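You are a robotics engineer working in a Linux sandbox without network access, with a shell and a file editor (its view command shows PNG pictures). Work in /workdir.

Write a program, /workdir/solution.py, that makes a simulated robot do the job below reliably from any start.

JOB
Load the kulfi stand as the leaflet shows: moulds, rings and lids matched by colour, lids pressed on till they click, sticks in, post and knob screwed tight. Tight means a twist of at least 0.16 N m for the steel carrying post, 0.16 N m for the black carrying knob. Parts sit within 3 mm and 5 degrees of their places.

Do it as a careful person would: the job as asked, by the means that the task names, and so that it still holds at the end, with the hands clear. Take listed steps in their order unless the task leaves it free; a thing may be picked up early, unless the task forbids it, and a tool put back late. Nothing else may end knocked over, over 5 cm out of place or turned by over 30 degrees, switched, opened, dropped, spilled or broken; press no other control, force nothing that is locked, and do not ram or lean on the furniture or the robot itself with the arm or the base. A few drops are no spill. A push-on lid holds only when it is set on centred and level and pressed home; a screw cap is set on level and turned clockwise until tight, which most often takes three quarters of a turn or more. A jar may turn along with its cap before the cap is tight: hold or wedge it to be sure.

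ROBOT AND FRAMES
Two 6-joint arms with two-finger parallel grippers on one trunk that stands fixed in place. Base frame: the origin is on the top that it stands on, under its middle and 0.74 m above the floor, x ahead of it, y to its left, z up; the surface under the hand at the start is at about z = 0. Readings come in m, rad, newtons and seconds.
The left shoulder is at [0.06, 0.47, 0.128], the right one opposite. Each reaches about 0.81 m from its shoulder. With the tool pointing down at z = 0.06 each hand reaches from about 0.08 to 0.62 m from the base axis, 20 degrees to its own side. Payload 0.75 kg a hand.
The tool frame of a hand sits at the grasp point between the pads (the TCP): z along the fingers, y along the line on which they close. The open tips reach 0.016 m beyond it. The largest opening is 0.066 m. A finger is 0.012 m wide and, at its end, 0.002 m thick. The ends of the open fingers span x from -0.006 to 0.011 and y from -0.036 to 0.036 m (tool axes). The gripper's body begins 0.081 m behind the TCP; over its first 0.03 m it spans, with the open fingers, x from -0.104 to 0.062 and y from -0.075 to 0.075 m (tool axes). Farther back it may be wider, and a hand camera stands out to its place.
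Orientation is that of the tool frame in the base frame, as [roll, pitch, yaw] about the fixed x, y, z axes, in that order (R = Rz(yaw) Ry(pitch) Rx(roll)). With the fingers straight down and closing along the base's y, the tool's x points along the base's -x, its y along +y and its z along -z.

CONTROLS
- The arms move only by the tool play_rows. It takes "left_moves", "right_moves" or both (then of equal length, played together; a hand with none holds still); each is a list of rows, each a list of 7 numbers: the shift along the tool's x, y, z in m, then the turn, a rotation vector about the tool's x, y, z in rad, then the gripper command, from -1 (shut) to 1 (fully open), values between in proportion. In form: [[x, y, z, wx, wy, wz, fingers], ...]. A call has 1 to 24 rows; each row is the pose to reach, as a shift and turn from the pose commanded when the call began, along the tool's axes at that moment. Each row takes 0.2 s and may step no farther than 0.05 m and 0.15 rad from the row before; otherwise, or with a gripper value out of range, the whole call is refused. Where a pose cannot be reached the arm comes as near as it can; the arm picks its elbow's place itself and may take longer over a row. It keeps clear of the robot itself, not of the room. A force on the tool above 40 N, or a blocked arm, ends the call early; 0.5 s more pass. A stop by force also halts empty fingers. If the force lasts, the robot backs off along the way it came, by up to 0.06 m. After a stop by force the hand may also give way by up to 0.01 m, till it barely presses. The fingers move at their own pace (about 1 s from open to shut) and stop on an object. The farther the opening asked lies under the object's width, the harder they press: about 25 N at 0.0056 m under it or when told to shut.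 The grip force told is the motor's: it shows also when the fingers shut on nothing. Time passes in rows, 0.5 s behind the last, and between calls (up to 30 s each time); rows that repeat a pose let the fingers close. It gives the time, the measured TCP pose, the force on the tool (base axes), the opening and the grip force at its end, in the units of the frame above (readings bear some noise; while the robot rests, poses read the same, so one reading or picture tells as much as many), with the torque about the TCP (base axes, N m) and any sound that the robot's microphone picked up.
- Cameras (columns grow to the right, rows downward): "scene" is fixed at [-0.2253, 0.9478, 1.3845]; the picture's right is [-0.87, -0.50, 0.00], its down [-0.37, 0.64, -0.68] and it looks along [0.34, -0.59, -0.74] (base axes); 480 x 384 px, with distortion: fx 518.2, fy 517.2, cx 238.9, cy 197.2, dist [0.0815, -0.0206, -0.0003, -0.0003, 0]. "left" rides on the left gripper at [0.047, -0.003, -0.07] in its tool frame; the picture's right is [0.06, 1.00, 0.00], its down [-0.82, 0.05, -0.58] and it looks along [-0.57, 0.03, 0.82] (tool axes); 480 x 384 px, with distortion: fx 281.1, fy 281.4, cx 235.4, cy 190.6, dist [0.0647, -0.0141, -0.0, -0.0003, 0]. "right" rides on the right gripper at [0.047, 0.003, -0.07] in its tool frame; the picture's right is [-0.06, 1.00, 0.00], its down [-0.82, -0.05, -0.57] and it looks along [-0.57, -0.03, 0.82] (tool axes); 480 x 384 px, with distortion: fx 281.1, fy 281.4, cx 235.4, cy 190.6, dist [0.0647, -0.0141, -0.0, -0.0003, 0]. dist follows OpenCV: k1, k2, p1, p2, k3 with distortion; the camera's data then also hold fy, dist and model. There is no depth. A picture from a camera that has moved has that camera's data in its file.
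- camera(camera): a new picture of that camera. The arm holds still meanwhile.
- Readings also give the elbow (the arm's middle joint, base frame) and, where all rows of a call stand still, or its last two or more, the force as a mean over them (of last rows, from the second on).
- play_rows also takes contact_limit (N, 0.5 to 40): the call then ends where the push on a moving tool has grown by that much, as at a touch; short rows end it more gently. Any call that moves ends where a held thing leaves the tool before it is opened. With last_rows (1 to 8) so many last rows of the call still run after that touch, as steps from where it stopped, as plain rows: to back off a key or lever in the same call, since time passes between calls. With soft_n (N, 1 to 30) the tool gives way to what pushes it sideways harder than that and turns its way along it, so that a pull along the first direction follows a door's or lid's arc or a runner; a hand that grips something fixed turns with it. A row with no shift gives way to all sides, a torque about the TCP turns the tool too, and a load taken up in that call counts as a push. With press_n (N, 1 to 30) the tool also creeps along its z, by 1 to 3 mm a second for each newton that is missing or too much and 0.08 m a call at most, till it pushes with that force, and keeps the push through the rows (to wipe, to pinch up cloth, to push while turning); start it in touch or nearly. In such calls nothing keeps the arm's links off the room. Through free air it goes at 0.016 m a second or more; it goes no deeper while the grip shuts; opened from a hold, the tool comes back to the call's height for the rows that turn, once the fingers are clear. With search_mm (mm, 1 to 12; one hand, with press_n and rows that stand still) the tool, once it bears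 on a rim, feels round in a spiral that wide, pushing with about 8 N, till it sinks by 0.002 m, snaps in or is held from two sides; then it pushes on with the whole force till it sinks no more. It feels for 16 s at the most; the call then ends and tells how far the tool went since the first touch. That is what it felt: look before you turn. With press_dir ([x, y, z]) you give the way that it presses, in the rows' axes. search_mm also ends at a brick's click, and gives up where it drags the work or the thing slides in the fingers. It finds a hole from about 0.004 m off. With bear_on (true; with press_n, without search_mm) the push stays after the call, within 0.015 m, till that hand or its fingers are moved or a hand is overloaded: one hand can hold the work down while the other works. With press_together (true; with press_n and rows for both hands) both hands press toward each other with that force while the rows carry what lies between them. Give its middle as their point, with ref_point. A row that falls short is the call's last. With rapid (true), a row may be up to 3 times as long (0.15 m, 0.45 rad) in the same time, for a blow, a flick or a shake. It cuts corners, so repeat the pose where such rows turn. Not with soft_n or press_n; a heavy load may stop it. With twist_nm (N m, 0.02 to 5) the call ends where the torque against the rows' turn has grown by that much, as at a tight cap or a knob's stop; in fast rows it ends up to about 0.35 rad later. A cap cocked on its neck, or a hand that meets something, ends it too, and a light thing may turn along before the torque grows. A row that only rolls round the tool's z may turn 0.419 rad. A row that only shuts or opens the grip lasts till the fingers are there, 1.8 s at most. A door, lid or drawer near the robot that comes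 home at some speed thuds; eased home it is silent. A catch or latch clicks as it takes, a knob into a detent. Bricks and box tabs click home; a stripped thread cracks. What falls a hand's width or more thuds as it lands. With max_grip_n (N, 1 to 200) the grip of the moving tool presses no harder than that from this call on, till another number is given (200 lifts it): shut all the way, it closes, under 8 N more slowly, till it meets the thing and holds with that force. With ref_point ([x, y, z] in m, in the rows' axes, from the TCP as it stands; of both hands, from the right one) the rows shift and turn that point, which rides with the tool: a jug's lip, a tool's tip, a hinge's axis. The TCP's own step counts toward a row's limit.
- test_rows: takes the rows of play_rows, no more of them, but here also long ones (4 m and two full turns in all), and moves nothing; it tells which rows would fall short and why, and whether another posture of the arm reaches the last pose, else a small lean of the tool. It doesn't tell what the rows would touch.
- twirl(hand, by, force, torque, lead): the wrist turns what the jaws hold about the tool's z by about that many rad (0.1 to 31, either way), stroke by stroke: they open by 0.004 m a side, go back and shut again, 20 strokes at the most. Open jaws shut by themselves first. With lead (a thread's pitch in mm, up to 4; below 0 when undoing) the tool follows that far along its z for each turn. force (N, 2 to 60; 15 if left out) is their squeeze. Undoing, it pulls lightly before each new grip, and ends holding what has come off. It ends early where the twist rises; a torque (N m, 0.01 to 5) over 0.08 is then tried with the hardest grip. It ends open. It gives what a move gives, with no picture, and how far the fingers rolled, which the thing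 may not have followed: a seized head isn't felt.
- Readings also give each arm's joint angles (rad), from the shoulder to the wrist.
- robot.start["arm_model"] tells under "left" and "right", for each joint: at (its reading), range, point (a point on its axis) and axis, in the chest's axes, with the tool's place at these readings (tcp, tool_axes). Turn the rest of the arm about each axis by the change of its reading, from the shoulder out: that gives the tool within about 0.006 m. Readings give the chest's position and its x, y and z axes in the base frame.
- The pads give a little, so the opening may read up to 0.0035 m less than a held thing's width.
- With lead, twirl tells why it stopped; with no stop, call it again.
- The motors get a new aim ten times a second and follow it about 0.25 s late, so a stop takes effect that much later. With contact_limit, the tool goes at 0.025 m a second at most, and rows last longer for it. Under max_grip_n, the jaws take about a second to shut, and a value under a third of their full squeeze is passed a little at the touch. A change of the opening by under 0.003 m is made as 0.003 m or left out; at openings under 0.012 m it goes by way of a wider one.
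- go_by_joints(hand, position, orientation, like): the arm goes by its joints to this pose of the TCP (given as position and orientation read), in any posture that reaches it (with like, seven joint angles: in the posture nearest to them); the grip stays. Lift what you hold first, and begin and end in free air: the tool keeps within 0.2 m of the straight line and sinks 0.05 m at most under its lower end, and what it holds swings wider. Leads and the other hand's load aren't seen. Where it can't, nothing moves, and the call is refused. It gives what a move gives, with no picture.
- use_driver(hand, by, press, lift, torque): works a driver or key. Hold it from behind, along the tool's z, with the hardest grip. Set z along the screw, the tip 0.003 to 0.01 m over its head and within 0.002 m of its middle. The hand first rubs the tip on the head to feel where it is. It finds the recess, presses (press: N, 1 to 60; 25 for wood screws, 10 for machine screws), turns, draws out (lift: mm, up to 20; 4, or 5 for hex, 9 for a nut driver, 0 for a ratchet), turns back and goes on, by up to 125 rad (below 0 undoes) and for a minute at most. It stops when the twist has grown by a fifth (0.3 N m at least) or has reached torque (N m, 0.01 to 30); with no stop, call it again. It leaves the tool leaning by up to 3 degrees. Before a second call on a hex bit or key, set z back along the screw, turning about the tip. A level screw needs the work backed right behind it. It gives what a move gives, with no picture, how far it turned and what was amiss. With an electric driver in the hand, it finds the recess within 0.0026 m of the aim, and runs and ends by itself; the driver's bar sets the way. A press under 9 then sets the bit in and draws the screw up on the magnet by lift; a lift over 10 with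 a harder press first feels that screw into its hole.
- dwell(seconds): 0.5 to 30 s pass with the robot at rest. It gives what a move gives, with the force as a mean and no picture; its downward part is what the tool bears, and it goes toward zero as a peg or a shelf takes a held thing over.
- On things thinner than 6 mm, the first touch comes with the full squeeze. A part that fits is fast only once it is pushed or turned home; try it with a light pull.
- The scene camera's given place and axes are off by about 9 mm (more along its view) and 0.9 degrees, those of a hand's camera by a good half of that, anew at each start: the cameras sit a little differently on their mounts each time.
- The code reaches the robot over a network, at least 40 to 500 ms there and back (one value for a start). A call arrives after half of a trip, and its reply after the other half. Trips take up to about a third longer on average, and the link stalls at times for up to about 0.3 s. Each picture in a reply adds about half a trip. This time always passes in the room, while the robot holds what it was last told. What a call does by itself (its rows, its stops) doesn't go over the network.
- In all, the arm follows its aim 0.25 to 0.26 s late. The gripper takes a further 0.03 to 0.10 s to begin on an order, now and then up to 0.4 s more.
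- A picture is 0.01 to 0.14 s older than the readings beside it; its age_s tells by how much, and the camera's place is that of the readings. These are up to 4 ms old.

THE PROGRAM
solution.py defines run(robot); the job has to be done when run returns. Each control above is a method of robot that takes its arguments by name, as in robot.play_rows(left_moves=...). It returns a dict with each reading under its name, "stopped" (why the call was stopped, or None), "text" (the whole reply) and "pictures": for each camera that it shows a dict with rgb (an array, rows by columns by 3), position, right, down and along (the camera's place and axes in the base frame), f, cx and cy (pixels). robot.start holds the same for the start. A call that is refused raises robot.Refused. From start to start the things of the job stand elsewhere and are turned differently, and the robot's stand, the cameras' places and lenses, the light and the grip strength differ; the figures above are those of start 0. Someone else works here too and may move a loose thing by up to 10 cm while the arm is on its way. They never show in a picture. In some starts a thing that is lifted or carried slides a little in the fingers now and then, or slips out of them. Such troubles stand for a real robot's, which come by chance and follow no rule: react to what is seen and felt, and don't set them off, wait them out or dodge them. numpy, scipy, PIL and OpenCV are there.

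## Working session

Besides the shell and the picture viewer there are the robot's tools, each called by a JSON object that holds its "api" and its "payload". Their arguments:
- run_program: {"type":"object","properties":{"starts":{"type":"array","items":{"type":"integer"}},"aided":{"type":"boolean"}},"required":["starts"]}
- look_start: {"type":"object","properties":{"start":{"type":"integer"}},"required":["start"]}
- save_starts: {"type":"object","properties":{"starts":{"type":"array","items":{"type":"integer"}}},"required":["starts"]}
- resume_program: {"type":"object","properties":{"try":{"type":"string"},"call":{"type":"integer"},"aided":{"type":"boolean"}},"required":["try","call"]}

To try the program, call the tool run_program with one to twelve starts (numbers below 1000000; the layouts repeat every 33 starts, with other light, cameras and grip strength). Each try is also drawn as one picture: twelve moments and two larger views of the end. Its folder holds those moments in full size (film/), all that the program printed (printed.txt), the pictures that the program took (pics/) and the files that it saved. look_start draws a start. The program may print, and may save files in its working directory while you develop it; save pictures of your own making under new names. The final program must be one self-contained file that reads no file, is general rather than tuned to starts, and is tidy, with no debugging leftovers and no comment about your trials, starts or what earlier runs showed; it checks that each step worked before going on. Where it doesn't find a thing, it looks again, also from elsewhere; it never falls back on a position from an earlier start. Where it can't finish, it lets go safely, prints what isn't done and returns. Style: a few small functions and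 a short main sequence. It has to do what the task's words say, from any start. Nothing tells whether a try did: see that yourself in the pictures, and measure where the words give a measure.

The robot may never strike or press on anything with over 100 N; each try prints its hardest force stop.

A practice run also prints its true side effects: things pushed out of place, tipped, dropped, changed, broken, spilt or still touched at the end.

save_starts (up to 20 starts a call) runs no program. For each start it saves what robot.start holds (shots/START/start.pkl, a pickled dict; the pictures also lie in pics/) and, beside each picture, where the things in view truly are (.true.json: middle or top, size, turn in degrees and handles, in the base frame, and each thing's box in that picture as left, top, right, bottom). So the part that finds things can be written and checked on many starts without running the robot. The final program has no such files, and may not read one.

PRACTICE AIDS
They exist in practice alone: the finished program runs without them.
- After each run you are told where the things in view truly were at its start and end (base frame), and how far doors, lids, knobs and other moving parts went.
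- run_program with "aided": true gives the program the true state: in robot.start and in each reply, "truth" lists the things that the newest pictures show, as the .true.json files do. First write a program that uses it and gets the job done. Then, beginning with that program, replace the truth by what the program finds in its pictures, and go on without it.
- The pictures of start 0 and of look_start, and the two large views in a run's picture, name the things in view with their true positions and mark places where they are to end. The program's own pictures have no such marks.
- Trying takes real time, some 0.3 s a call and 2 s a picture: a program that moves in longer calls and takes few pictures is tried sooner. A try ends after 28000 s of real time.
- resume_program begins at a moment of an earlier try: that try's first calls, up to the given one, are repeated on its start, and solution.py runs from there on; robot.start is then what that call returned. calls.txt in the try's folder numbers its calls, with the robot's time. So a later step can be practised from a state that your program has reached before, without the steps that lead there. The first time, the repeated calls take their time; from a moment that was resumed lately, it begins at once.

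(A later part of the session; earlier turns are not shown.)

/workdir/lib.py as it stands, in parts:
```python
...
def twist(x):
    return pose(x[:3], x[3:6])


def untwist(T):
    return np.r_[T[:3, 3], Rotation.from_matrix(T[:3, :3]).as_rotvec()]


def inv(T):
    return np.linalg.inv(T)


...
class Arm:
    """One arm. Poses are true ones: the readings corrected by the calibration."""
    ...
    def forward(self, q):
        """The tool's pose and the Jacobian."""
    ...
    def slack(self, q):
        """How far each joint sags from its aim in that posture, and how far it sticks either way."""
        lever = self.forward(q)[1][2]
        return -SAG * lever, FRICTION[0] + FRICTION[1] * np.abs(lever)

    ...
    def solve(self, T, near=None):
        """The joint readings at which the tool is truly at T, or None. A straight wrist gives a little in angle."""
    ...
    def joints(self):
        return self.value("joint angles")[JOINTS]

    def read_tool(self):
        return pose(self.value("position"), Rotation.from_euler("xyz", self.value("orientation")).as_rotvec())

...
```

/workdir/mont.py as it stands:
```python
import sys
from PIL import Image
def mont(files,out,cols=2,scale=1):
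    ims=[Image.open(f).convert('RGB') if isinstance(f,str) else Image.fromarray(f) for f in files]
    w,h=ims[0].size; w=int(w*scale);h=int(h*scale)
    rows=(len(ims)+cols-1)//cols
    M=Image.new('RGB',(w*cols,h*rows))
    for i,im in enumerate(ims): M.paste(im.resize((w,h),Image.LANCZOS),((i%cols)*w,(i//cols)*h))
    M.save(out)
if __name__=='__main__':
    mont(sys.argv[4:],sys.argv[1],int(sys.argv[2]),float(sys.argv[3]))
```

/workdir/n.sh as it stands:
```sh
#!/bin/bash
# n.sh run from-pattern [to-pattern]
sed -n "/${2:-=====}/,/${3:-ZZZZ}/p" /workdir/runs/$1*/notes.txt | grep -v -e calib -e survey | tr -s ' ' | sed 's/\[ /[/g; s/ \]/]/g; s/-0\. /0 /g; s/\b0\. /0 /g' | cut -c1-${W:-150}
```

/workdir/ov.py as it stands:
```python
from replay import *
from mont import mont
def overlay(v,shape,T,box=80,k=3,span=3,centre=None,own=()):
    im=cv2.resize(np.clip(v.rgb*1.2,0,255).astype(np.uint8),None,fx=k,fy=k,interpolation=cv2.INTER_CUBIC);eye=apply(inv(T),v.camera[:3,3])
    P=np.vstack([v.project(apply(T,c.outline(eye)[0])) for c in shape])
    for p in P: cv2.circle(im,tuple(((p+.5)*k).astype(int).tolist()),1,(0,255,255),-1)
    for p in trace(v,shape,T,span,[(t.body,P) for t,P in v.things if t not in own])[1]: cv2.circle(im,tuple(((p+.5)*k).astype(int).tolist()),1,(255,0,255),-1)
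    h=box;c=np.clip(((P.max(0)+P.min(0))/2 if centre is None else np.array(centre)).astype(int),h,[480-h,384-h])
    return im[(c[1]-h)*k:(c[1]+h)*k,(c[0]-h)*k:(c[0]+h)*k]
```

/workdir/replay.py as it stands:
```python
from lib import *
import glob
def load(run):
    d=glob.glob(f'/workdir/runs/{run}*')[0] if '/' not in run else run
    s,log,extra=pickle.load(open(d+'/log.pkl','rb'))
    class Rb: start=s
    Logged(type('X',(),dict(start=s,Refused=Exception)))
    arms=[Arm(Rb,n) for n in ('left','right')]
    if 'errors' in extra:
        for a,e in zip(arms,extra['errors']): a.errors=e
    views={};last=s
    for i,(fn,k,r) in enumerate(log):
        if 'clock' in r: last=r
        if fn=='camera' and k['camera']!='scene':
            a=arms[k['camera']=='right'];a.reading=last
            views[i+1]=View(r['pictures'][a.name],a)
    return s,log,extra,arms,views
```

```bash
cd /workdir; W=200 ./n.sh 026_start71 | awk '/===== post/{p=1} p' | head -130
```

```text
 512 ===== post
 515 measure post 44 0.92 [1.4 0.7 0.4 0 0 0.] [0.5724 0.3767 0.0034]
 515 plan post cost 0.075 lean 0.05 turn -0.0
 517 measure post 41 0.85 [0.2 0.4 0.3 0 0 -0.] [0.5725 0.377 0.0037]
 521 at [1.0002 -0.8408 1.5456]
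 522 grip 0.0248 33.0
 523 leave 0.0 -0.0
 525 in hand post 60 0.9 [-0.3 0.1 1.4 -11.7 17.5 0.] w 0.0248
 525 stand 1 138 0.51 [-1.3 -0.3 -0.2 0.1 -0.2 1.5] [0.3164 0.0253 -0.0002]
 528 in hand post 54 0.82 [0 0 0 -0.2 -0.6 -0.] w 0.0248
 528 stand 1 177 0.38 [0.5 -0.2 -0.5 -0.1 -0.4 -1.7] [0.3161 0.0248 -0.0005]
 531 over [-0.1098 0.6241 -0.] [0.6463 -1.5769 26.2229]
 532 enter [-0.7918 -4.3087 18.1514] [-4.8 5.2 8.]
 533 enter [-0.607 -5.1618 18.0496] [-1.9 2.1 12.4]
 535 TROUBLE post: it did not go in
 535 leave 0.0 -0.0
 537 in hand post 61 0.91 [0.1 0 0.1 3.7 24.1 -0.] w 0.0248
 537 stand 1 138 0.49 [-0.2 0.7 -0.3 0.1 -0.2 2.4] [0.3168 0.025 -0.0003]
 540 in hand post 57 0.85 [0 0 -0.1 1.6 0.7 -0.] w 0.0248
 540 stand 1 194 0.41 [0.3 -0.3 -0.6 0 -0.4 -1.7] [0.3165 0.0247 -0.0006]
 542 over [-0.4333 -0.3208 -0.] [1.1691 -0.9739 30.4953]
 543 enter [0.2748 -4.3184 18.3514] [-2.9 6.7 5.2]
 544 enter [0.3217 -4.7729 18.4233] [-3.4 6.2 8.5]
 546 TROUBLE post: it did not go in
 546 leave 0.0 -0.0
 548 in hand post 54 0.81 [0 0 0.3 1.6 28.3 -0.] w 0.0248
 548 stand 1 135 0.48 [-0.5 -0.2 -0.2 0.1 -0.2 1.9] [0.3163 0.0251 -0.0002]
 551 in hand post 53 0.79 [0.1 0.1 -0.2 -0.3 0.3 -0.] w 0.0248
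 551 stand 1 230 0.48 [0.3 0 -0.5 0.1 -0.5 -1.8] [0.3163 0.0248 -0.0005]
 556 over [1.0672 -0.4817 -0.] [-0.6942 -0.1745 22.8031]
 557 enter [-0.1346 -1.0403 11.214] [0 1.3 0.]
 558 down [0.9095 -1.1461 7.3657] [-1.7 3.9 1.]
 561 CHECKPOINT post_on
 561 screw left 0.0 5.4
 563 stand 1 137 0.4 [-0.2 0.3 0 0.1 -0.6 -1.6] [0.3166 0.0251 -0.]
 566 stand 1 112 0.46 [-0.5 -1.8 0.1 0 -0.5 -0.3] [0.3148 0.0256 0.0001]
 566 rise 5.0 63 0.7 [0.4564 -0.6452 2.0888]
 570 regrip [-0.3888 -0.4471 0.9445] [4.6441 4.6401]
 573 gripped 46 0.72 [0.4661 -0.6971 2.5346] [3.242 0.0396 4.6034]
 575 stroke False 5.3961 [-0.3 0.11 0.13] [1.9 -1.9 1.3] 0.0248 [-1.1441 -0.1607 -0.]
 580 stand 1 94 0.4 [-0.6 1.2 0.2 -0.1 -0.3 5.9] [0.3152 0.0261 0.0002]
 580 rise 3.9265 62 0.7 [0.3352 -0.7208 2.3468]
 585 regrip [-0.6895 0.6221 -1.2503] [3.3926 -0.5042]
 588 gripped 49 0.75 [0.2966 -0.5075 2.319] [2.4709 0.1237 4.3571]
 590 stroke False 10.795 [-0.06 0.18 0.09] [0.6 -1.6 -0.2] 0.0248 [-1.3326 0.2027 -0.]
 595 stand 1 112 0.5 [-0.4 1. 0.1 -0.1 -0.4 2.4] [0.3153 0.0266 0.0001]
 595 rise 2.8524 62 0.69 [0.4616 -0.5316 2.2278]
 599 regrip [-0.4423 0.6496 -0.3504] [-0.7667 -5.8173]
 602 gripped 53 0.82 [0.2296 -0.7761 2.4053] [1.7638 0.1286 5.4784]
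 604 stroke False 16.1964 [-0.19 0.13 0.1] [2.5 -4.1 0.9] 0.0248 [-0.5006 -0.0051 -0.]
 609 stand 1 111 0.48 [-0.2 0.3 0.2 0 -0.4 0.5] [0.3152 0.0267 0.0002]
 609 rise 1.7778 64 0.71 [0.3549 -0.5856 2.2187]
 612 regrip [-0.7042 -0.2576 0.4068] [-1.4356 -2.0599]
 615 gripped 50 0.76 [0.1844 -0.7058 2.305] [3.0667 0.1294 4.9779]
 617 stroke False 21.5996 [-0.25 0.06 0.1] [-5.3 7. -3.8] 0.0248 [-2.2527 -0.2921 -0.]
 622 stand 1 108 0.48 [-0.3 1.1 0.2 0 -0.6 -2.4] [0.3147 0.0268 0.0002]
 622 rise 0.7029 65 0.72 [0.3537 -0.6415 2.3746]
 625 regrip [0.5071 -0.3818 -0.3183] [-0.9487 -4.8544]
 628 gripped 48 0.75 [0.5178 -0.6444 2.5798] [3.4204 0.0109 4.7748]
 630 ! play_rows stopped in row 4 (left hand): the torque grew by the amount asked; the commanded pose is now the measured one {}
 630 stroke True 25.0177 [-0.12 0.01 -0.32] [-1.7 3.5 -0.2] 0.0248 [1.1407 -2.4317 -0.]
 637 stand 7 83 0.37 [-2.8 1.9 0 0.2 -0.6 19.7] [0.3175 0.0278 0.]
 637 rise 0.0229 68 0.77 [0.1251 -0.2 2.0704]
 642 regrip [-1.0556 -0.1284 -0.7177] [-5.769 -6.5538]
 645 gripped 51 0.78 [0.0164 -0.0352 1.9731] [4.1173 -0.2825 6.227]
 648 tighten 0.0805 [0.24]
 651 CHECKPOINT post
 651 ===== knob
 653 measure knob 86 0.93 [2.4 0.6 1.3 0 0 -0.] [0.4534 0.3706 0.0013]
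 653 plan knob cost 0.42 lean 0.1 turn -0.9
 655 measure knob 83 0.89 [0.2 -1.4 -1.3 0 0 0.] [0.4536 0.3693 -0.]
 658 at [0.1496 -0.575 1.4285]
 659 grip 0.0313 33.5
 660 leave 0.0 -0.0
 662 in hand knob 33 1.0 [0.6 0 -0.3 -0.4 0.3 0.] w 0.0313
 662 stand 1 132 0.52 [-0.8 -0.1 -0.1 0.1 -0.2 7.5] [0.3174 0.0286 -0.0001]
 665 in hand knob 32 0.89 [-0.1 0 0 -1.1 0.2 0.] w 0.0313
 665 stand 1 213 0.46 [0.5 -0.1 -0.5 0.1 -0.4 -0.8] [0.3174 0.0281 -0.0005]
 667 over [0.7698 0.0766 0.] [-1.1178 0.5257 21.6176]
 668 enter [-0.6163 -2.1199 17.2632] [0.9 -0.2 5.1]
 669 enter [-0.5965 -2.2026 17.2623] [-0.7 0.6 6.6]
 671 TROUBLE knob: it did not go in
 671 leave 0.0 -0.0
 673 in hand knob 32 0.97 [0 0 0 -0.4 0.1 -0.] w 0.0313
 673 stand 1 124 0.49 [-0.6 0.2 -0.1 0 -0.3 -0.5] [0.3175 0.0287 -0.0001]
 676 in hand knob 33 0.92 [-0.1 0 0.1 -0.9 -0.1 -0.] w 0.0313
 676 stand 7 184 0.4 [0.1 -0.3 0.1 0.1 -0.3 1.8] [0.3173 0.0287 0.0001]
 678 over [-0.7376 0.3611 0.] [0.1646 0.631 25.896]
 679 enter [1.5691 -2.1139 16.9291] [-5.7 7.6 2.8]
 680 enter [1.7335 -2.4741 16.7946] [-4.4 6.8 7.1]
 682 TROUBLE knob: it did not go in
 682 leave 0.0 -0.0
 684 in hand knob 32 0.97 [0.1 0 -0.1 -0.2 0.1 0.] w 0.0313
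 684 stand 1 130 0.5 [0.1 0.4 -0.1 0 -0.2 0.2] [0.3176 0.0286 -0.0001]
 687 in hand knob 32 0.89 [-0.1 0 0.1 -0.8 -0.3 -0.] w 0.0313
 687 stand 7 178 0.38 [-0.4 -0.4 0.3 0 -0.2 -0.2] [0.3173 0.0289 0.0003]
 687 over [0.2319 0.5128 0.] [-0.7101 0.3094 23.9702]
 688 enter [-1.4791 -0.4854 16.6609] [-3.6 4.2 5.3]
 689 enter [-1.4134 -0.6772 16.6531] [-0.2 1.4 10.7]
 691 TROUBLE knob: it did not go in
 691 leave 0.0 -0.0
 693 in hand knob 33 0.97 [0.1 0 -0.1 0.2 0.2 0.] w 0.0313
 693 stand 1 126 0.49 [0.2 0.3 -0.1 0.1 -0.1 1.2] [0.3175 0.0287 -0.0001]
 696 in hand knob 35 0.97 [0 0 0 -0.8 0.3 0.] w 0.0313
 696 stand 1 193 0.41 [0.6 -0.1 -0.5 0 -0.4 -1.8] [0.3175 0.0281 -0.0005]
 698 over [0.3164 -0.6342 0.] [-0.7033 1.3041 22.4384]
 699 enter [0.417 -1.1709 17.5092] [-0.3 1.4 7.6]
 700 enter [0.4525 -1.2372 17.497] [-0.7 2.8 8.4]
 702 TROUBLE knob: it did not go in
 702 leave 0.0 -0.0
 704 in hand knob 33 0.97 [0 0 0 0.2 0.4 0.] w 0.0313
 704 stand 1 127 0.49 [-0.7 0.2 0 0.1 -0.2 -0.1] [0.3176 0.0289 -0.]
 707 in hand knob 35 0.97 [-0.1 0 0.1 -1.1 -0.2 -0.] w 0.0313
 707 stand 1 180 0.38 [0.8 -0.2 -0.4 0.1 -0.3 -0.2] [0.3174 0.0281 -0.0004]
 708 over [0.548 0.0888 0.] [-0.9733 0.6426 23.0582]
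 709 enter [-1.2025 0.8717 17.4274] [-2.6 2.2 8.5]
 710 enter [-1.1774 0.6542 17.4135] [-0.7 2. 10.]
 712 TROUBLE knob: it did not go in
 712 leave 0.0 -0.0
 714 in hand knob 32 0.97 [0.1 0 0 0.3 0.1 -0.] w 0.0313
 714 stand 1 126 0.49 [-0.5 0.2 -0.1 0.1 -0.2 0.4] [0.3177 0.0286 -0.0001]
 717 in hand knob 33 0.92 [-0.1 0 0 -0.7 0.2 0.] w 0.0313
 717 stand 1 194 0.42 [0.6 0.1 -0.4 0.2 -0.4 -2.2] [0.3177 0.028 -0.0004]
 718 over [0.2649 -0.1161 0.] [-0.6499 0.778 22.3148]
 719 enter [-0.5137 -0.3224 15.6209] [-5.9 9.2 -1.4]
 720 enter [0.0662 0.3825 10.9023] [-5.5 12.5 -1.5]
 721 down [0.1655 0.3727 10.9089] [-6.4 12.2 -3.7]
 724 CHECKPOINT knob_on
 724 screw left 0.0 5.4
 726 stand 1 148 0.43 [0 -0.5 -0.1 0.2 -0.4 -2.3] [0.3173 0.0281 -0.0001]
```

```bash
cd /workdir; for r in 026_start71 026_start67 026_start84; do echo $r; W=200 ./n.sh $r "===== .*stick" "===== post" | grep -A1 " over " | grep -v "^--" | paste - - | cut -c1-170; done; for r in 026_start67 026_start84 026_start49; do echo $r;  W=200 ./n.sh $r "===== post" | grep -e " over " -e " enter " -e " down " -e TROUBLE -e "=====" | head -40; done
```

```text
026_start71
 379 over [0.2009 0.3987 -0.] [-0.1018 -0.1866 63.1751]	 380 enter [0.2459 0.1025 41.9669] [-4.4 -11. -3.5]
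 405 over [0.137 0.5828 -0.] [-0.0314 -0.4059 60.9562]	 406 enter [-0.0913 0.7487 42.7508] [-2.5 -4. 0.3]
 430 over [-0.4933 0.3401 -0.] [0.5786 -0.1101 62.4462]	 431 enter [0.7264 -2.3838 40.3931] [-1.4 -4.2 -0.3]
 455 over [0.6385 0.1954 -0.] [-0.4916 0.0244 63.3689]	 456 enter [-0.6715 -2.7253 39.2405] [-0.8 -2.2 1.5]
 479 over [0.2698 0.7713 -0.] [-0.1625 -0.5124 62.6511]	 480 enter [-0.5614 -0.2237 39.8227] [-2.5 -8. -3.]
 505 over [0.0058 -0.8782 -0.] [0.1385 1.1216 62.5838]	 506 enter [-0.9976 -0.6691 41.7901] [0.4 -1.8 0.]
026_start67
 405 over [-0.2344 0.4492 -0.] [0.3465 -0.2594 62.5572]	 406 enter [0.9443 1.5035 45.5481] [0.2 1.4 1.9]
 431 over [0.5211 0.6981 -0.] [-0.4156 -0.5575 59.5063]	 432 enter [-1.3198 -2.4337 39.5958] [-1.8 -3.1 0.7]
 453 over [-0.3037 0.1819 -0.] [0.4155 0.0398 63.1296]	 454 enter [0.0343 -0.9955 41.8474] [-3.6 -9.1 -1.9]
 476 over [0.198 0.7879 -0.] [-0.1136 -0.6883 56.6084]	 477 enter [0.189 0.3935 42.3136] [-7.7 -8.9 -3.6]
 497 over [0.2497 -0.649 -0.] [-0.1133 0.8864 62.7949]	 498 enter [0.1758 -2.6678 38.2999] [-2.4 -3.6 -0.2]
 523 over [0.966 -0.2127 -0.] [-0.8157 0.4111 61.1758]	 524 enter [-2.1717 1.2523 43.0018] [-4.4 -5.9 -1.7]
026_start84
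 390 over [0.053 -0.0346 -0.] [0.0494 0.1876 61.5706]	 391 enter [0.681 2.0322 46.2057] [-1. -2.5 1.4]
 413 over [-0.5248 0.1663 -0.] [0.6154 -0.0013 61.5144]	 414 enter [1.1665 1.0078 42.8439] [-2.8 -2.2 1.]
 436 over [0.3956 -0.133 -0.] [-0.3292 0.218 56.4242]	 437 enter [-1.2439 -0.8124 39.8011] [-2.2 -4. 0.1]
 461 over [0.5634 -0.2744 -0.] [-0.4885 0.4233 59.0106]	 462 enter [0.2876 2.6857 45.9378] [-0.3 1.4 1.9]
 485 over [-0.1651 0.4602 -0.] [0.3135 -0.2646 63.5302]	 486 enter [0.9468 0.4099 44.9242] [-2.3 -2.5 0.7]
 511 over [-0.2863 0.1922 -0.] [0.4092 0.0176 62.752]	 512 enter [-0.2685 -0.6869 38.2216] [-0.6 -2.9 0.6]
026_start67
 530 ===== post
 551 over [-0.3167 -0.1262 -0.] [0.6698 -0.3962 22.2936]
 552 enter [-0.2092 2.6309 9.2133] [-2.5 3.4 -0.8]
 553 down [1.7617 1.8317 6.4188] [-3. 5.9 -3.4]
 740 ===== knob
 772 over [0.4521 -0.1337 0.] [-0.9586 0.8797 24.4539]
 773 enter [0.6796 0.3966 11.1882] [-0.6 1.4 0.5]
 774 down [1.1447 0.7396 10.5804] [-3.5 7.4 -4.3]
026_start84
 518 ===== post
 534 over [-0.306 0.0887 -0.] [1.1485 -1.054 28.3997]
 535 enter [3.3439 -1.5939 18.4025] [-1.1 1.4 6.4]
 536 enter [4.7012 -3.1733 18.0885] [-3.5 3.7 8.7]
 538 TROUBLE post: it did not go in
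 548 over [-0.2298 -0.6974 -0.] [1.0288 -0.2217 27.7392]
 549 enter [-1.5308 1.073 10.4236] [-3.9 5.6 -1.3]
 550 down [-1.085 3.2032 7.8385] [-7. 8.4 0.7]
 589 TROUBLE post: the stand has been moved
 651 ===== knob
 655 TROUBLE knob: it has been moved
 692 over [0.1589 0.2316 0.] [-0.8936 0.5835 25.7777]
 693 enter [-0.2634 -0.1012 10.6752] [-1.3 0.6 2.9]
 694 down [-0.2609 -0.2012 10.6717] [-1.4 1.8 3.9]
 708 TROUBLE knob: the stand has been moved
 834 TROUBLE knob: the left arm cannot reach
 871 TROUBLE knob: the left arm cannot reach
 906 TROUBLE knob: the left arm cannot reach
 939 TROUBLE knob: the left arm cannot reach
 975 TROUBLE knob: the left arm cannot reach
026_start49
 573 ===== post
 590 over [0.3382 0.543 -0.] [0.1029 -1.1752 24.3654]
 591 enter [-1.0896 -0.3708 10.7135] [0.6 0.4 0.8]
 592 down [-1.4357 -0.8437 7.0851] [-3.2 5.2 -1.]
14782 TROUBLE post: it does not get tight
14851 TROUBLE post: the right arm cannot reach
14921 TROUBLE post: the right arm cannot reach
14991 TROUBLE post: the right arm cannot reach
15059 TROUBLE post: the right arm cannot reach
15128 TROUBLE post: the right arm cannot reach
```

```bash
cd /workdir; W=200 ./n.sh 026_start71 "CHECKPOINT knob_on" | grep -v "gripped\|rise" ; for r in 026_start67 026_start84; do echo $r; W=200 ./n.sh $r "CHECKPOINT post_on" | grep -e stroke -e tighten -e screw -e TROUBLE -e FAILED| head -40; done; cat rp3.py
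```

```text
 724 CHECKPOINT knob_on
 724 screw left 0.0 5.4
 726 stand 1 148 0.43 [0 -0.5 -0.1 0.2 -0.4 -2.3] [0.3173 0.0281 -0.0001]
 729 stand 7 100 0.39 [-0.9 -1.6 0.2 0.1 -0.4 -0.4] [0.3157 0.029 0.0002]
 731 regrip [-0.0969 -0.6688 0.5168] [-5.8995 3.0389]
 736 stroke False 5.4091 [-0.18 0.06 0.07] [-4.4 3.9 0.1] 0.0324 [-5.8127 -1.8755 -0.]
 741 stand 7 82 0.34 [-0.6 0.6 0 0.1 -0.4 -39.9] [0.3123 0.0283 0.]
 746 regrip [0.0944 -0.5505 1.0593] [-2.3241 1.4079]
 751 stroke False 10.7998 [-0.22 0.18 0.11] [0.1 -0.7 -0.3] 0.0324 [0.7958 0.516 -0.]
 756 stand 1 96 0.4 [0.4 -0.6 0.1 0.2 -0.3 0.1] [0.3122 0.0283 0.0001]
 758 regrip [-0.2387 0.6426 0.076] [-1.459 -10.6348]
 763 stroke False 16.1961 [-0.27 0.21 0.08] [0 0.1 -0.4] 0.0328 [0.1597 -0.3801 -0.]
 768 stand 1 99 0.39 [-0.5 0 0.1 0 -0.3 0.] [0.3124 0.0285 0.0001]
 772 regrip [-0.4774 -0.042 -0.2442] [1.3404 3.4794]
 777 stroke False 21.5964 [-0.37 0.02 0.1] [-2. 2.2 -0.1] 0.0317 [-1.1 -0.7781 -0.]
 782 stand 1 95 0.4 [-0.3 0.6 0.1 0.1 -0.3 -1.1] [0.3122 0.0282 0.0001]
 785 regrip [-0.0569 0.213 0.461] [1.6203 -4.9126]
 790 stroke False 27.0009 [-0.37 0.13 0.11] [-3.4 6.1 0.6] 0.0328 [-0.7113 -0.3464 -0.]
 795 stand 1 89 0.39 [-0.4 0.3 0.1 0.1 -0.4 0.4] [0.312 0.0284 0.0001]
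 801 regrip [-0.0881 -0.0431 -0.5632] [0.8814 -0.2365]
 806 stroke False 32.4015 [-0.32 0.24 0.15] [4.2 -7.2 3.] 0.0317 [-0.3705 -1.4307 -0.]
 811 stand 1 97 0.42 [-1.1 0.3 0.2 0.1 -0.5 0.3] [0.312 0.0284 0.0002]
 816 regrip [-0.0259 0.4013 -1.8944] [-1.4888 -3.924]
 821 stroke False 37.8065 [-0.37 0.19 0.1] [-2.5 3.7 -0.1] 0.0328 [-0.1929 -0.0938 -0.]
 826 stand 1 91 0.44 [-0.3 0.2 0 0.1 -0.3 -1.] [0.3122 0.0286 -0.]
 831 regrip [0.2457 0.1378 -1.2264] [1.6966 -10.4051]
 835 ! play_rows stopped in row 9 (left hand): the torque grew by the amount asked; the commanded pose is now the measured one {}
 835 stroke True 38.7335 [0.1 0.06 -0.25] [0.2 0.7 0.3] 0.0328 [0.427 0.2128 -0.]
 842 stand 1 109 0.42 [0.9 0.9 -0.2 0.1 -0.4 0.1] [0.3133 0.0279 -0.0002]
 844 regrip [-0.4797 -0.0909 -0.3006] [4.1326 -3.6597]
 856 tighten 0.0504 [0.2 0.18 0.23]
 859 CHECKPOINT knob
026_start67
 556 screw left 0.15 2.2
 571 stroke False 2.2058 [0.01 -0.11 0.13] [-10. 13.6 -0.5] 0.025 [-1.878 0.9545 -0.]
 584 stroke False 4.4058 [-0.12 -0.14 0.09] [-7.3 7.2 0.2] 0.025 [-0.0601 0.0514 -0.]
 595 stroke False 6.5986 [-0.13 -0.03 0.1] [-6.6 9.4 -0.2] 0.025 [1.3061 -0.6327 -0.]
 611 stroke False 8.7978 [-0.2 -0.18 0.08] [-6.9 9.9 0.6] 0.025 [-1.1 -0.9615 -0.]
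 624 stroke False 10.9942 [-0.1 -0.1 0.12] [-7.6 8.9 0.] 0.025 [0.3052 1.0513 -0.]
 641 stroke False 13.188 [-0.23 -0.19 0.12] [-7.1 9.1 0.3] 0.025 [1.1566 0.3865 -0.]
 652 stroke False 15.385 [0.09 -0.05 0.12] [-8.6 11.2 1.2] 0.025 [-0.6525 1.1217 -0.]
 663 stroke False 17.5752 [0.11 0 0.13] [-8.6 9.4 0.] 0.025 [0.8393 1.2992 -0.]
 674 stroke False 19.7759 [-0.19 -0.2 0.09] [-8.3 10.5 -0.6] 0.025 [0.2139 -0.1648 -0.]
 687 stroke False 21.9792 [0.04 -0.14 0.07] [-9.1 9.7 0.4] 0.025 [-1.8555 -0.4361 -0.]
 701 stroke False 24.1776 [-0.1 -0.01 0.11] [-6.8 7.5 -0.5] 0.0246 [0.164 -0.8073 -0.]
 712 stroke True 25.1352 [-0.22 0.17 -0.23] [-5.2 7.7 -0.4] 0.025 [0.0763 -0.9014 -0.]
 737 tighten 0.0597 [0.22 0.2 0.21 0.23]
 777 screw left 0.2 1.8
 787 stroke False 1.7984 [0.27 -0.01 0.12] [3.4 -3.3 8.7] 0.033 [1.6542 1.06 -0.]
 798 stroke False 3.5952 [0.15 0 0.11] [0.5 -1.3 4.9] 0.0317 [0.0348 0.4038 -0.]
 810 stroke False 5.3918 [0.08 -0.04 0.15] [-5.8 5.3 0.] 0.0317 [0.6451 0.3108 -0.]
 823 stroke False 7.1935 [-0.08 -0.09 0.13] [-7. 8.4 0.4] 0.032 [2.0703 1.506 -0.]
 835 stroke False 8.9932 [0 -0.25 0.15] [-7.2 8.3 0.4] 0.0323 [0.9051 0.7699 -0.]
 845 stroke False 10.7922 [0.15 0.09 0.15] [-7.3 9.4 0.3] 0.0326 [0.3083 0.7932 -0.]
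 855 stroke False 12.5972 [0.16 -0.02 0.11] [-8.7 10.4 0.5] 0.0326 [-1.0295 -0.4167 -0.]
 866 stroke False 14.395 [0.05 -0.06 0.17] [-8. 10.1 0.1] 0.0326 [0.5171 0.1243 -0.]
 881 stroke False 16.1901 [-0.07 -0.23 0.14] [-6.1 9.4 0.1] 0.0326 [1.9077 1.2414 -0.]
 891 stroke False 17.9883 [-0.03 -0.43 0.15] [-7.8 9.2 0.] 0.0317 [0.8585 0.659 -0.]
 900 stroke False 19.7902 [-0.06 -0.41 0.11] [-9.2 9.3 0.6] 0.0323 [1.3663 0.4051 -0.]
 913 stroke False 21.5911 [0.01 -0.13 0.19] [-10.1 10.8 0.1] 0.0323 [-1.4434 -1.08 -0.]
 929 stroke False 23.3882 [0 0.04 0.11] [-7.7 10.3 -0.1] 0.0323 [0.8419 0.6002 -0.]
 941 stroke False 25.1916 [-0.06 0.03 0.11] [-7.4 7.7 0.6] 0.0326 [-1.0555 -0.7465 -0.]
 951 stroke False 26.9941 [-0.03 -0.34 0.12] [-8.6 10.5 0.4] 0.0326 [1.0319 0.6155 -0.]
 960 stroke False 28.7973 [0.07 -0.01 0.12] [-2.8 4.1 1.6] 0.0326 [0.9595 0.1993 -0.]
 971 stroke False 30.5943 [-0.02 -0.11 0.13] [-8.1 9.3 -0.2] 0.032 [1.9476 0.8829 -0.]
 987 stroke False 32.3949 [-0.24 -0.39 0.12] [-9. 9.9 -2.] 0.032 [1.2948 0.9636 -0.]
1000 stroke False 34.1941 [-0.11 -0.16 0.15] [-8.8 9.5 -1.] 0.0323 [-0.136 -0.174 -0.]
1010 stroke False 35.989 [0.03 -0.17 0.14] [-6.7 8.5 -0.5] 0.0323 [2.1382 1.4427 -0.]
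1020 stroke True 37.3661 [0.12 0.04 -0.24] [4.6 -6. 7.3] 0.0326 [0.0669 0.2225 -0.]
1067 tighten 0.0689 [0.15 0.13 0.11 0.07 0.11 0.05 0 0.17 0.21 0.25]
026_start84
 553 screw left 0.0 5.4
 566 stroke False 5.3989 [-0.16 0.04 0.05] [-1.5 1.4 -0.4] 0.0249 [-0.1116 0.0567 -0.]
 578 stroke False 10.7991 [-0.1 0 0.07] [0.2 -0.8 0.8] 0.0249 [1.1495 1.2765 -0.]
 589 TROUBLE post: the stand has been moved
 589 screw left 0.0 5.4
 602 stroke False 16.1978 [-0.16 0.06 0.08] [-5. 5.5 -0.1] 0.0249 [0.6863 0.8536 -0.]
 617 stroke False 21.5979 [-0.1 0.21 0.09] [2.3 -3.3 2.3] 0.0249 [-0.7176 -0.0291 -0.]
 633 stroke True 25.0267 [0.08 0.01 -0.29] [1.8 -1.1 0.5] 0.0249 [-0.7539 4.3896 -0.]
 648 tighten 0.0575 [0.3]
 655 TROUBLE knob: it has been moved
 697 screw left 0.0 5.4
 708 TROUBLE knob: the stand has been moved
 708 screw left 0.0 5.4
 722 stroke False 5.4012 [0.07 0.25 0.1] [4.7 -6.3 6.6] 0.0328 [0.5369 0.2636 -0.]
 735 stroke False 10.7995 [-0.11 -0.21 0.11] [-2.9 1.1 -1.9] 0.0321 [0.9489 1.0532 -0.]
 747 stroke False 16.1939 [-0.07 -0.01 0.08] [-1.6 1.3 0.5] 0.0317 [0.4055 1.346 -0.]
 764 stroke False 21.5953 [-0.07 -0.04 0.07] [-3.4 3.1 0.5] 0.033 [0.8461 1.2747 -0.]
 776 stroke False 26.9972 [0.26 0.08 0.13] [6.2 -6.2 3.6] 0.0317 [0.9863 0.7539 -0.]
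 791 stroke False 32.397 [0.32 -0.01 0.06] [7.7 -9.1 5.3] 0.0326 [0.972 0.9082 -0.]
 804 stroke False 37.7905 [0.08 -0.08 0.29] [5.8 -6.2 3.3] 0.0317 [1.2874 0.0906 -0.]
 816 stroke True 37.9063 [0 -0.03 -0.31] [4.1 -3.1 3.] 0.0319 [0.0587 -0.977 -0.]
 832 tighten 0.0879 [0.28]
 834 TROUBLE knob: the left arm cannot reach
 834 screw left 0.0 5.4
 848 stroke True 37.9311 [0.16 0.05 -0.13] [2.2 -0.3 0.9] 0.0321 [-0.0445 -0.0852 -0.]
 869 tighten 0.0655 [0.32]
 871 TROUBLE knob: the left arm cannot reach
 871 screw left 0.0 5.4
 882 stroke True 37.9609 [0.15 0.04 -0.21] [6.3 -6.5 5.] 0.0323 [0.1868 -0.2417 -0.]
 904 tighten 0.0682 [0.3]
 906 TROUBLE knob: the left arm cannot reach
 906 screw left 0.0 5.4
 919 stroke True 38.0031 [0.07 -0.02 -0.37] [1.2 -0.5 1.5] 0.0315 [-0.178 0.9399 -0.]
 937 tighten 0.0543 [0.25]
 939 TROUBLE knob: the left arm cannot reach
 939 screw left 0.0 5.4
 952 stroke True 38.0538 [-0.09 -0.11 -0.35] [1.2 -0.6 2.1] 0.0321 [0.1521 -0.5539 -0.]
 973 tighten 0.0717 [0.26]
 975 TROUBLE knob: the left arm cannot reach
 975 FAILED giving up on the knob
from ov import *
def load3(run):
    s,log,extra,arms,V=load('/workdir/runs/'+run)
    table=Table(arms); P={t.name:t for t in (table.stand,*table.parts)}
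    for kind,name,vs,start,a,res in extra['rec']:
        for i,th in vs:
            if i in V: V[i].things=[(P[n],T) for n,T in th]
    return log,extra,table,V,P
def crop(v,point,h=60,k=4,gain=1.3):
    im=cv2.resize(np.clip(v.lens['rgb']*gain,0,255).astype(np.uint8),None,fx=k,fy=k,interpolation=cv2.INTER_CUBIC)
    c=np.clip(v.project(np.array(point)).astype(int),h,[480-h,384-h])
    return im[(c[1]-h)*k:(c[1]+h)*k,(c[0]-h)*k:(c[0]+h)*k]
```

```bash
cd /workdir; cat fr3.py; cat ov.py | head -50; cat fr.py | head -60
```

```text
from replay import *
from scipy.optimize import least_squares
import sys
def data(run):
    s,log,extra,arms,V=load(run); out=[]
    for a in arms:
        a.reading=s; C=a.read_tool(); q=a.joints(); rows=[]; Gs=[]
        aim=q.copy(); sign=np.zeros(6)
        for fn,k,r in log:
            if fn=='play_rows' and a.name+'_moves' in k:
                a.reading=r
                if r['stopped'] or any('out of reach' in x for x in r): break
                last=aim.copy(); ref=aim.copy()
                for row in k[a.name+'_moves']:
                    Cr=C@twist(np.array(row[:6]))
                    for _ in range(4):
                        T,J=a.forward(aim);aim=aim+np.linalg.solve(J.T@J+1e-6*np.eye(6),J.T@np.r_[Cr[:3,3]-T[:3,3],untwist(Cr@inv(T))[3:]])
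                    d=aim-ref; m=np.abs(d)>0.04; sign=np.where(m,np.sign(d),sign); ref=np.where(m|(np.sign(d)==sign),aim,ref)
                C=Cr; q=a.joints(); T,J=a.forward(q)
                Gs.append(untwist(inv(T)@a.read_tool()))
                clean=(np.abs(aim-ref)<1e-3)&(np.abs(aim-last)>0.06)
                w=T[:3,3]-a.hand_length*T[:3,2]
                rows.append((aim.copy(),q,sign.copy(),clean,J,T[:3,3],np.cross(J[3:].T,[0,0,1]),w))
        if len(rows)>12: out.append((run,a,rows,np.array(Gs)))
    return out
D=[x for run in ['007_start1','007_start15','007_start18','007_start24','007_start29','007_start9','010_start4'] for x in data(run)]
for run,a,rows,Gs in D:
    A,Q,S,M,J,P=[np.array([r[i] for r in rows]) for i in range(6)]
    g=np.abs(J[:,2,:])  # vertical lever of the TCP about each joint
    gs=-J[:,2,:]
    def lag(x): return Q-A-np.array([np.linalg.solve(j.T@j+1e-4*np.eye(6),j.T@np.r_[x[:3]+np.cross(x[3:6],p),x[3:6]]) for j,p in zip(J,P)])
    ok=M&(np.abs(Q[:,4:5])>0.3)
    f=lambda x:((lag(x)-x[6:12]*gs+(x[12:18]+x[18:24]*g)*S)*ok).ravel()
    r=least_squares(lambda x:np.r_[f(x),x[6:12]*[1,.01,.01,.1,.1,1],x[18:24]*[1,.01,.01,1,.1,1],x[:6]*.05],np.zeros(24),loss='soft_l1',f_scale=.004);x=r.x;e=f(x).reshape(-1,6)
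    p=lambda v:(np.array(v)*1e3).round(0).astype(int)
    print(run,a.name[0],len(A),'G',p(Gs.std(0)*10),'D',p(x[:6]),'sag',p(x[6:12]),'f0',p(x[12:18]),'f1',p(x[18:24]),'sd',p(np.sqrt((e**2).sum(0)/ok.sum(0))))
from replay import *
from mont import mont
def overlay(v,shape,T,box=80,k=3,span=3,centre=None,own=()):
    im=cv2.resize(np.clip(v.rgb*1.2,0,255).astype(np.uint8),None,fx=k,fy=k,interpolation=cv2.INTER_CUBIC);eye=apply(inv(T),v.camera[:3,3])
    P=np.vstack([v.project(apply(T,c.outline(eye)[0])) for c in shape])
    for p in P: cv2.circle(im,tuple(((p+.5)*k).astype(int).tolist()),1,(0,255,255),-1)
    for p in trace(v,shape,T,span,[(t.body,P) for t,P in v.things if t not in own])[1]: cv2.circle(im,tuple(((p+.5)*k).astype(int).tolist()),1,(255,0,255),-1)
    h=box;c=np.clip(((P.max(0)+P.min(0))/2 if centre is None else np.array(centre)).astype(int),h,[480-h,384-h])
    return im[(c[1]-h)*k:(c[1]+h)*k,(c[0]-h)*k:(c[0]+h)*k]
import pickle,sys
sys.path.insert(0,'ex')
from kin import *
np.set_printoptions(precision=1,suppress=True,linewidth=200)
for st in (0,4,7):
    s,L=pickle.load(open(f'runs/004_start{st}/log.pkl','rb'))
    for n in ('left','right'):
        K=Kin(s,n);prev=None;D=[];E=[];T=[];Q=[]
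        for fn,k,r,nn,cq,last,t in L:
            if fn!='play_rows' or nn!=n: continue
            q=np.array(r[n+'_joint angles'])[J6]
            J=K.fk(q,True)[2]; tau=J.T@np.r_[r[n+'_contact_force'],r[n+'_torque']]
            if prev is not None and np.abs(cq-prev).max()>0.05: D.append(cq-prev);E.append((q-cq)*1e3);T.append(tau);Q.append(q)
            prev=cq
        D=np.array(D);E=np.array(E);T=np.array(T)
        out=[]
        for j in range(6):
            ok=np.abs(D[:,j])>0.04
            A=np.c_[np.ones(ok.sum()),np.sign(D[ok,j])];c=np.linalg.lstsq(A,E[ok,j],rcond=None)[0]
            A2=np.c_[np.ones(len(T)),T[:,j]];c2=np.linalg.lstsq(A2,E[:,j],rcond=None)[0]
            out.append('%.1f%+.1fs(%.1f)|%.1f%+.1ft(%.1f)'%(c[0],c[1],(A@c-E[ok,j]).std(),c2[0],c2[1],(A2@c2-E[:,j]).std()))
        print(st,n,'  '.join(out))
```

```bash
cd /workdir; cat replay.py; cat > drift.py <<'E'
from replay import *
import sys,re
np.set_printoptions(precision=1,suppress=True,linewidth=200)
for run in sys.argv[1:]:
    s,log,extra=pickle.load(open(f'runs/{run}/log.pkl','rb'))
    notes=open(f'runs/{run}/notes.txt').read().split('\n')
    overs={}; name=''
    for l in notes:
        if '=====' in l: name=l.split('=====')[1]
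        if ' over ' in l: overs[int(l.split()[0])]=name
    class R: start=s
    for n,err in zip(('left','right'),extra['errors']):
        a=Arm(R,n); a.errors=err; C=a.read_tool(); aim=a.joints(); prev=a.joints(); clock=0; lastaim=aim
        for i,(fn,k,r) in enumerate(log[:1100]):
            if fn=='play_rows' and n+'_moves' in k:
                a.reading=r; before=aim.copy()
                C=a.read_tool() if r['stopped'] else C@twist(np.array(k[n+'_moves'][-1][:6]))
                aim=a.joints()
                for _ in range(6):
                    T,J=a.forward(aim);aim=aim+np.linalg.solve(J.T@J+1e-6*np.eye(6),J.T@np.r_[C[:3,3]-T[:3,3],untwist(C@inv(T))[3:]])
                q=a.joints()
                if i in overs and 'mould ' not in overs[i]+' ' or i in overs and 'stick' in overs[i]:
                    sag,st=a.slack(prev)
                    d=a.forward(q)[0][:3,3]-a.forward(prev)[0][:3,3]
                    print(run[-2:],overs[i][-6:],i,'dq',(q-prev)*1e3,'daim',(aim-before)*1e3,'band',((before+sag-prev)/st),'after',((aim+sag-q)/st)[1].round(1),'d',d*1e3)
                prev=q
E
python3 drift.py 026_start71 026_start67 026_start84 | tr -s ' '
```

```text
from lib import *
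import glob
def load(run):
    d=glob.glob(f'/workdir/runs/{run}*')[0] if '/' not in run else run
    s,log,extra=pickle.load(open(d+'/log.pkl','rb'))
    class Rb: start=s
    Logged(type('X',(),dict(start=s,Refused=Exception)))
    arms=[Arm(Rb,n) for n in ('left','right')]
    if 'errors' in extra:
        for a,e in zip(arms,extra['errors']): a.errors=e
    views={};last=s
    for i,(fn,k,r) in enumerate(log):
        if 'clock' in r: last=r
        if fn=='camera' and k['camera']!='scene':
            a=arms[k['camera']=='right'];a.reading=last
            views[i+1]=View(r['pictures'][a.name],a)
    return s,log,extra,arms,views
71 post 531 dq [ 0. 18. -1. 5. -7. -11.] daim [ 0.2 38.8 0.7 -0.2 -0.3 0.1] band [ 0. 1. 3. 2. -3. -1.7] after 2.6 d [ 0.4 -2.6 -8.8]
71 post 542 dq [ 2. 29. -8. 5. -7. 0.] daim [ 0.3 45.5 0.2 -0.1 0. 0. ] band [ 0.4 1.3 1.1 2.3 -2.7 0.5] after 2.6 d [ 0.5 -4.7 -12.1]
71 post 556 dq [ 0. 23. -2. 0. -7. -6.] daim [ 0.2 29.6 0. -0. 0.1 0. ] band [ 0.3 1.2 1.4 2.1 -3. -1.4] after 1.7 d [ 1.5 -2.4 -10.9]
71 knob 667 dq [ 0. 10. -1. 3. -7. 0.] daim [ 0.1 24.4 0.7 -0.2 -0.3 0.1] band [ 0.3 1.6 -0.2 0.6 0.2 -1.8] after 2.7 d [ 0.7 -2.2 -4.6]
71 knob 678 dq [ 0. 18. 0. -2. -10. 5.] daim [ 0.2 32.4 0.8 -0.4 -0.3 0.2] band [ 0.2 1.9 0.2 -0.9 -1.1 -0.7] after 3.0 d [ 2.1 -2.5 -9. ]
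71 knob 687 dq [ 1. 12. 2. 0. 0. -6.] daim [ 0.1 27. 0.6 -0.4 -0.2 0.1] band [ 0.4 2.2 1.1 -0.1 1.8 -2.9] after 3.3 d [-0.2 -0.7 -6.7]
71 knob 698 dq [ 0. 11. -2. 0. -8. 0.] daim [ 0.2 25.7 0.1 -0.4 0.1 0.2] band [ 0.8 1.9 0.3 -0.3 -0.9 -1.1] after 3.0 d [ 1.4 -2.3 -4.8]
71 knob 708 dq [ 1. 7. 7. 0. -2. -2.] daim [ 0.1 25.8 0.5 -0.2 -0.1 0.1] band [ 0.5 2.2 1.2 0.2 1.3 -2.1] after 3.6 d [-0.6 0. -5.7]
71 knob 718 dq [ 0. 14. -2. 2. 0. -6.] daim [ 0.1 26.3 0.9 -0.4 -0.3 0.1] band [ 0.1 1.7 -1.2 0.4 1.9 -2.6] after 2.7 d [ 0.3 -1.3 -6.4]
71 ue lid 231 dq [ 0. 14. 2. -3. 0. -1.] daim [ 0.2 16.1 0.3 -0.1 -0.1 0. ] band [ 0.3 1. 1.8 2.8 -1.6 -1.7] after 1.1 d [ 0.3 -0.6 -9.6]
71 en lid 255 dq [ 0. 18. 8. -1. -9. 2.] daim [ 0.3 21.2 0.1 0. -0. 0. ] band [ 0.8 1. 2.5 2.6 -2.9 1. ] after 1.2 d [ 0.2 0. -13.6]
71 ge lid 281 dq [ 0. 23. -2. 4. -5. -3.] daim [ 0.4 23.7 0.3 -0.1 -0. 0.1] band [ 0.4 1.4 0.8 6.1 -0.9 -2.4] after 1.5 d [ -0.2 1.5 -12.1]
71 ow lid 309 dq [ 0. 26. 1. -2. -7. -5.] daim [ 0.2 32. 0.2 -0.1 -0. 0. ] band [-0.8 1. 1.9 2.4 -3.7 -1.5] after 1.4 d [ 0.9 0.7 -14.8]
71 le lid 331 dq [ 0. 28. 2. 0. -1. 0.] daim [ 0.3 31. 0.7 0.1 -0.2 -0.1] band [-0.7 1.2 1.5 3.7 0.1 -0.5] after 1.4 d [ -0.2 -0.4 -15.1]
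71 ed lid 354 dq [ 0. 31. 6. 0. -12. -3.] daim [ 0.3 32.4 0.5 -0.1 -0.1 0.1] band [ 0.4 1.6 1.8 3.2 -0.9 -1.6] after 1.7 d [ 0.3 0.6 -17.2]
71 stick 379 dq [ 2. 42. -16. -4. 9. 2.] daim [ 0.4 38.3 0.7 -0.3 -0.3 0.1] band [ 0.4 0.8 1. 3.5 -0.9 0. ] after 0.6 d [ 0.9 3.4 -21. ]
71 stick 405 dq [ 0. 31. 0. 3. -5. 0.] daim [ 0.4 33. 1.3 -0.1 -0.7 0. ] band [ 0.1 1. 1.5 1.8 -1.7 1.1] after 1.1 d [ 1. 2.8 -18.9]
71 stick 430 dq [-2. 33. 8. 0. -4. 3.] daim [ 0.6 34.3 1.1 -0.1 -0.5 0.1] band [-1.7 1.1 2.6 3.5 -0.9 0.6] after 1.1 d [ 1.6 1.1 -21.9]
71 stick 455 dq [ 0. 37. 10. -6. -3. 0.] daim [ 0.5 42.2 0.4 -0.3 -0.2 0.1] band [ 0.3 1. 3.2 1.6 -2.2 0.1] after 1.4 d [ 1.7 0.5 -24.2]
71 stick 479 dq [ 0. 50. -10. 2. 3. -2.] daim [ 0.8 45.4 0.2 -0.2 0. 0.1] band [-0.2 1. 0.9 4. -1.8 -1.3] after 0.7 d [ 1.2 4.2 -22.5]
71 stick 505 dq [ 5. 38. 6. -9. 0. 5.] daim [ 0.5 46.2 1.2 -0.2 -0.6 0.1] band [ 1.3 0.9 1.8 1.4 -0.2 0.4] after 1.6 d [ -0.1 1.4 -21.4]
67 post 551 dq [ 2. 19. 7. -4. 0. 0.] daim [-0.1 26.6 0.5 -0.1 -0.1 0. ] band [ 0.9 1.5 0.9 -1.6 0.3 0.3] after 2.0 d [ -0.5 0.2 -13.2]
67 knob 772 dq [ -3. 17. 12. 0. -10. 5.] daim [ 0.2 27.7 0.8 -0.4 -0.3 0.1] band [-1.2 1.7 1.6 1.4 0.2 -0.6] after 2.4 d [ 2.1 -0. -13.2]
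67 ue lid 232 dq [-2. 9. 0. 0. -8. 5.] daim [ 0.1 20.4 -0.3 0. 0.1 -0. ] band [-1.3 0.7 3. 1. -4.4 1.4] after 1.4 d [ 1.7 0.6 -5. ]
67 ue lid 247 dq [ 0. 20. 9. 6. -1. -1.] daim [ 0.1 26.2 0.8 -0. -0.3 0.1] band [-1.3 1. 3. 2.3 -1.7 -0.6] after 1.3 d [ -1.7 -0.9 -16.3]
67 en lid 271 dq [ 0. 21. -2. 5. -13. -10.] daim [ 0.1 31.6 -0. 0.1 0.1 -0.1] band [ 0.7 1.1 1.7 0.8 -3. -1.9] after 1.7 d [ 1.9 1.9 -11. ]
67 ge lid 294 dq [ 0. 31. -3. 0. -4. 0.] daim [ 0.2 33.1 0.6 0. -0.2 -0. ] band [ 0.9 1.2 1.2 2.3 -2.9 -0.6] after 1.3 d [ 0.6 1.1 -16.8]
67 ow lid 336 dq [ 0. 21. 1. 0. 0. 1.] daim [ 0.1 23.5 0.5 -0. -0.2 0. ] band [ 1.4 1.1 1.9 0.1 -1.7 0.6] after 1.2 d [ -0.2 -0.2 -12.4]
67 le lid 360 dq [ 0. 25. 2. -1. 1. 9.] daim [ 0.1 29.2 0.7 0.1 -0.2 -0.1] band [ 1.3 1.4 1.7 0.3 -0.4 1.5] after 1.7 d [ -0.2 -0.8 -13.6]
67 ed lid 382 dq [ 6. 33. 4. -4. -1. 0.] daim [ 0.2 32.2 0.7 -0.1 -0.2 0.1] band [ 1.9 1.9 1.5 0. -0. 0. ] after 1.9 d [ -2.3 0.7 -18. ]
67 stick 405 dq [ 0. 29. 0. 0. -10. 7.] daim [ 0.2 35.4 0.3 -0. -0.1 0. ] band [ 1. 1.3 1. 0.9 -1.2 1.2] after 1.6 d [ 1.8 3.1 -17.1]
67 stick 431 dq [ 0. 27. 7. 0. 1. 0.] daim [ 0. 31.4 0.5 -0. -0.2 -0. ] band [-0.7 1.2 2.2 1.3 -0.3 -1. ] after 1.5 d [ 0.2 0.3 -19.9]
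67 stick 453 dq [ 0. 37. 0. 0. 2. 5.] daim [ 0.3 39.6 0.7 -0.1 -0.3 0. ] band [ 1.1 1.3 0.6 1. -0.3 0.8] after 1.5 d [ 0.8 1.6 -21.5]
67 stick 476 dq [ 0. 27. -7. 2. 0. -2.] daim [ 0. 30.9 0.1 0.2 0.1 -0.1] band [ 1.4 1.1 0.2 -0.5 -1.3 0.1] after 1.4 d [ 1.5 2.3 -12.9]
67 stick 497 dq [ 0. 47. 2. -7. 7. 9.] daim [ 0.1 40.7 1.3 0.1 -0.4 -0.1] band [ 0.5 2.1 1.1 -0.6 1.2 1.3] after 1.6 d [ 1.7 0.2 -25.2]
67 stick 523 dq [ 0. 36. -1. 5. 0. -8.] daim [ 0. 42.5 0.6 0. -0.2 -0. ] band [ 0.9 1.2 0.2 0.9 -0.4 -0.7] after 1.7 d [ 0.6 2.4 -18.1]
84 post 534 dq [ 2. 22. -7. -5. -3. 7.] daim [-0.1 41.9 -0.1 0.1 0.2 -0. ] band [ 1.4 1.4 0.7 -1. -2.1 1.4] after 2.8 d [ 1.8 -2.2 -9.3]
84 post 548 dq [ 0. 35. -1. 2. 3. 0.] daim [ 0. 39. 0.6 -0.2 -0.2 0.1] band [ 0.4 1.6 -0.1 -0.7 0.3 0.1] after 1.9 d [ 0.4 -1. -18.2]
84 knob 692 dq [ 2. 25. 7. -3. -5. 0.] daim [ 0.2 28.4 0.5 -0.6 -0.1 0.2] band [ 0.9 2.1 1.4 -0.8 -0.7 -2.3] after 2.3 d [ 0.7 -1.4 -15.3]
84 en lid 224 dq [ 2. 8. 12. 6. -13. -5.] daim [ 0.1 17.6 -0.3 -0. 0.1 0. ] band [ 1. 0.9 3.4 3.6 -2.3 -1.5] after 1.4 d [-1.8 1.1 -9.1]
84 ue lid 248 dq [ 0. 15. 4. 6. 2. -3.] daim [ 0.2 16.4 0.8 -0.2 -0.3 0.2] band [ 0.5 1.2 1.8 4.2 -0.2 -1.3] after 1.3 d [ -1.2 -0.7 -12.6]
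84 ow lid 290 dq [ 0. 10. 3. 0. -7. 0.] daim [ 0.1 18. -0. 0. 0.1 -0. ] band [ 0.1 0.9 2. -0.2 -1.2 0.8] after 1.4 d [ 0.4 0.4 -7.1]
84 ge lid 318 dq [ 2. 7. 14. -3. -9. 0.] daim [ 0.2 22.9 0.3 -0.1 -0.2 0. ] band [ 0.4 0.4 3.6 1.3 -2.5 0. ] after 1.4 d [-1.1 -0.6 -9.1]
84 ed lid 341 dq [ 2. 26. 4. -2. -1. 2.] daim [ 0. 27.1 0.9 -0.1 -0.4 0.1] band [ 0.8 1.3 2.2 0.4 -0.8 0.1] after 1.3 d [ -1.1 -0.1 -16.9]
84 le lid 365 dq [ 0. 31. -1. 4. 2. 0.] daim [ 0.3 34.5 0.7 -0.1 -0.3 0. ] band [-1.8 1.1 1.5 3.1 -1.1 -1.2] after 1.3 d [ -0.8 0.2 -17.7]
84 stick 390 dq [ 0. 23. 2. 5. -14. -7.] daim [ 0.2 33.6 -0.6 -0.1 0.2 0.1] band [-0.2 0.9 2.1 3.3 -2.9 -1.8] after 1.5 d [ 1.3 2.6 -15. ]
84 stick 413 dq [-2. 30. -4. 5. -5. 0.] daim [ 0.3 33.3 0.4 -0.1 -0.2 0. ] band [-1.8 1.1 1.2 3.2 -0.8 0.3] after 1.3 d [ 2.2 2.1 -18.1]
84 stick 436 dq [ 2. 22. 4. 0. 2. 0.] daim [ 0. 25. 0.8 0. -0.4 -0. ] band [ 0.6 1.3 2.1 -0.6 -0.4 1.1] after 1.4 d [ -0.8 1.1 -16.5]
84 stick 461 dq [ 0. 24. -3. 0. -9. -3.] daim [ 0.2 29.5 0.9 -0. -0.4 -0. ] band [-1.5 1.4 0.5 1.9 -0.9 -1. ] after 1.7 d [ 1.7 2.9 -12.9]
84 stick 485 dq [ 0. 30. 1. -2. -9. 0.] daim [ 0.2 39.5 0. -0.1 0.1 0. ] band [-1.6 1.2 1. 0.5 -1.7 0.5] after 1.8 d [ 2.4 2.3 -17.6]
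84 stick 511 dq [ 2. 39. 5. 0. -3. 0.] daim [ 0.3 42. 0.2 -0.2 0. 0. ] band [ 0.1 1.2 2.4 0.9 -1.9 0.4] after 1.4 d [ 0.2 2.4 -24.2]
```

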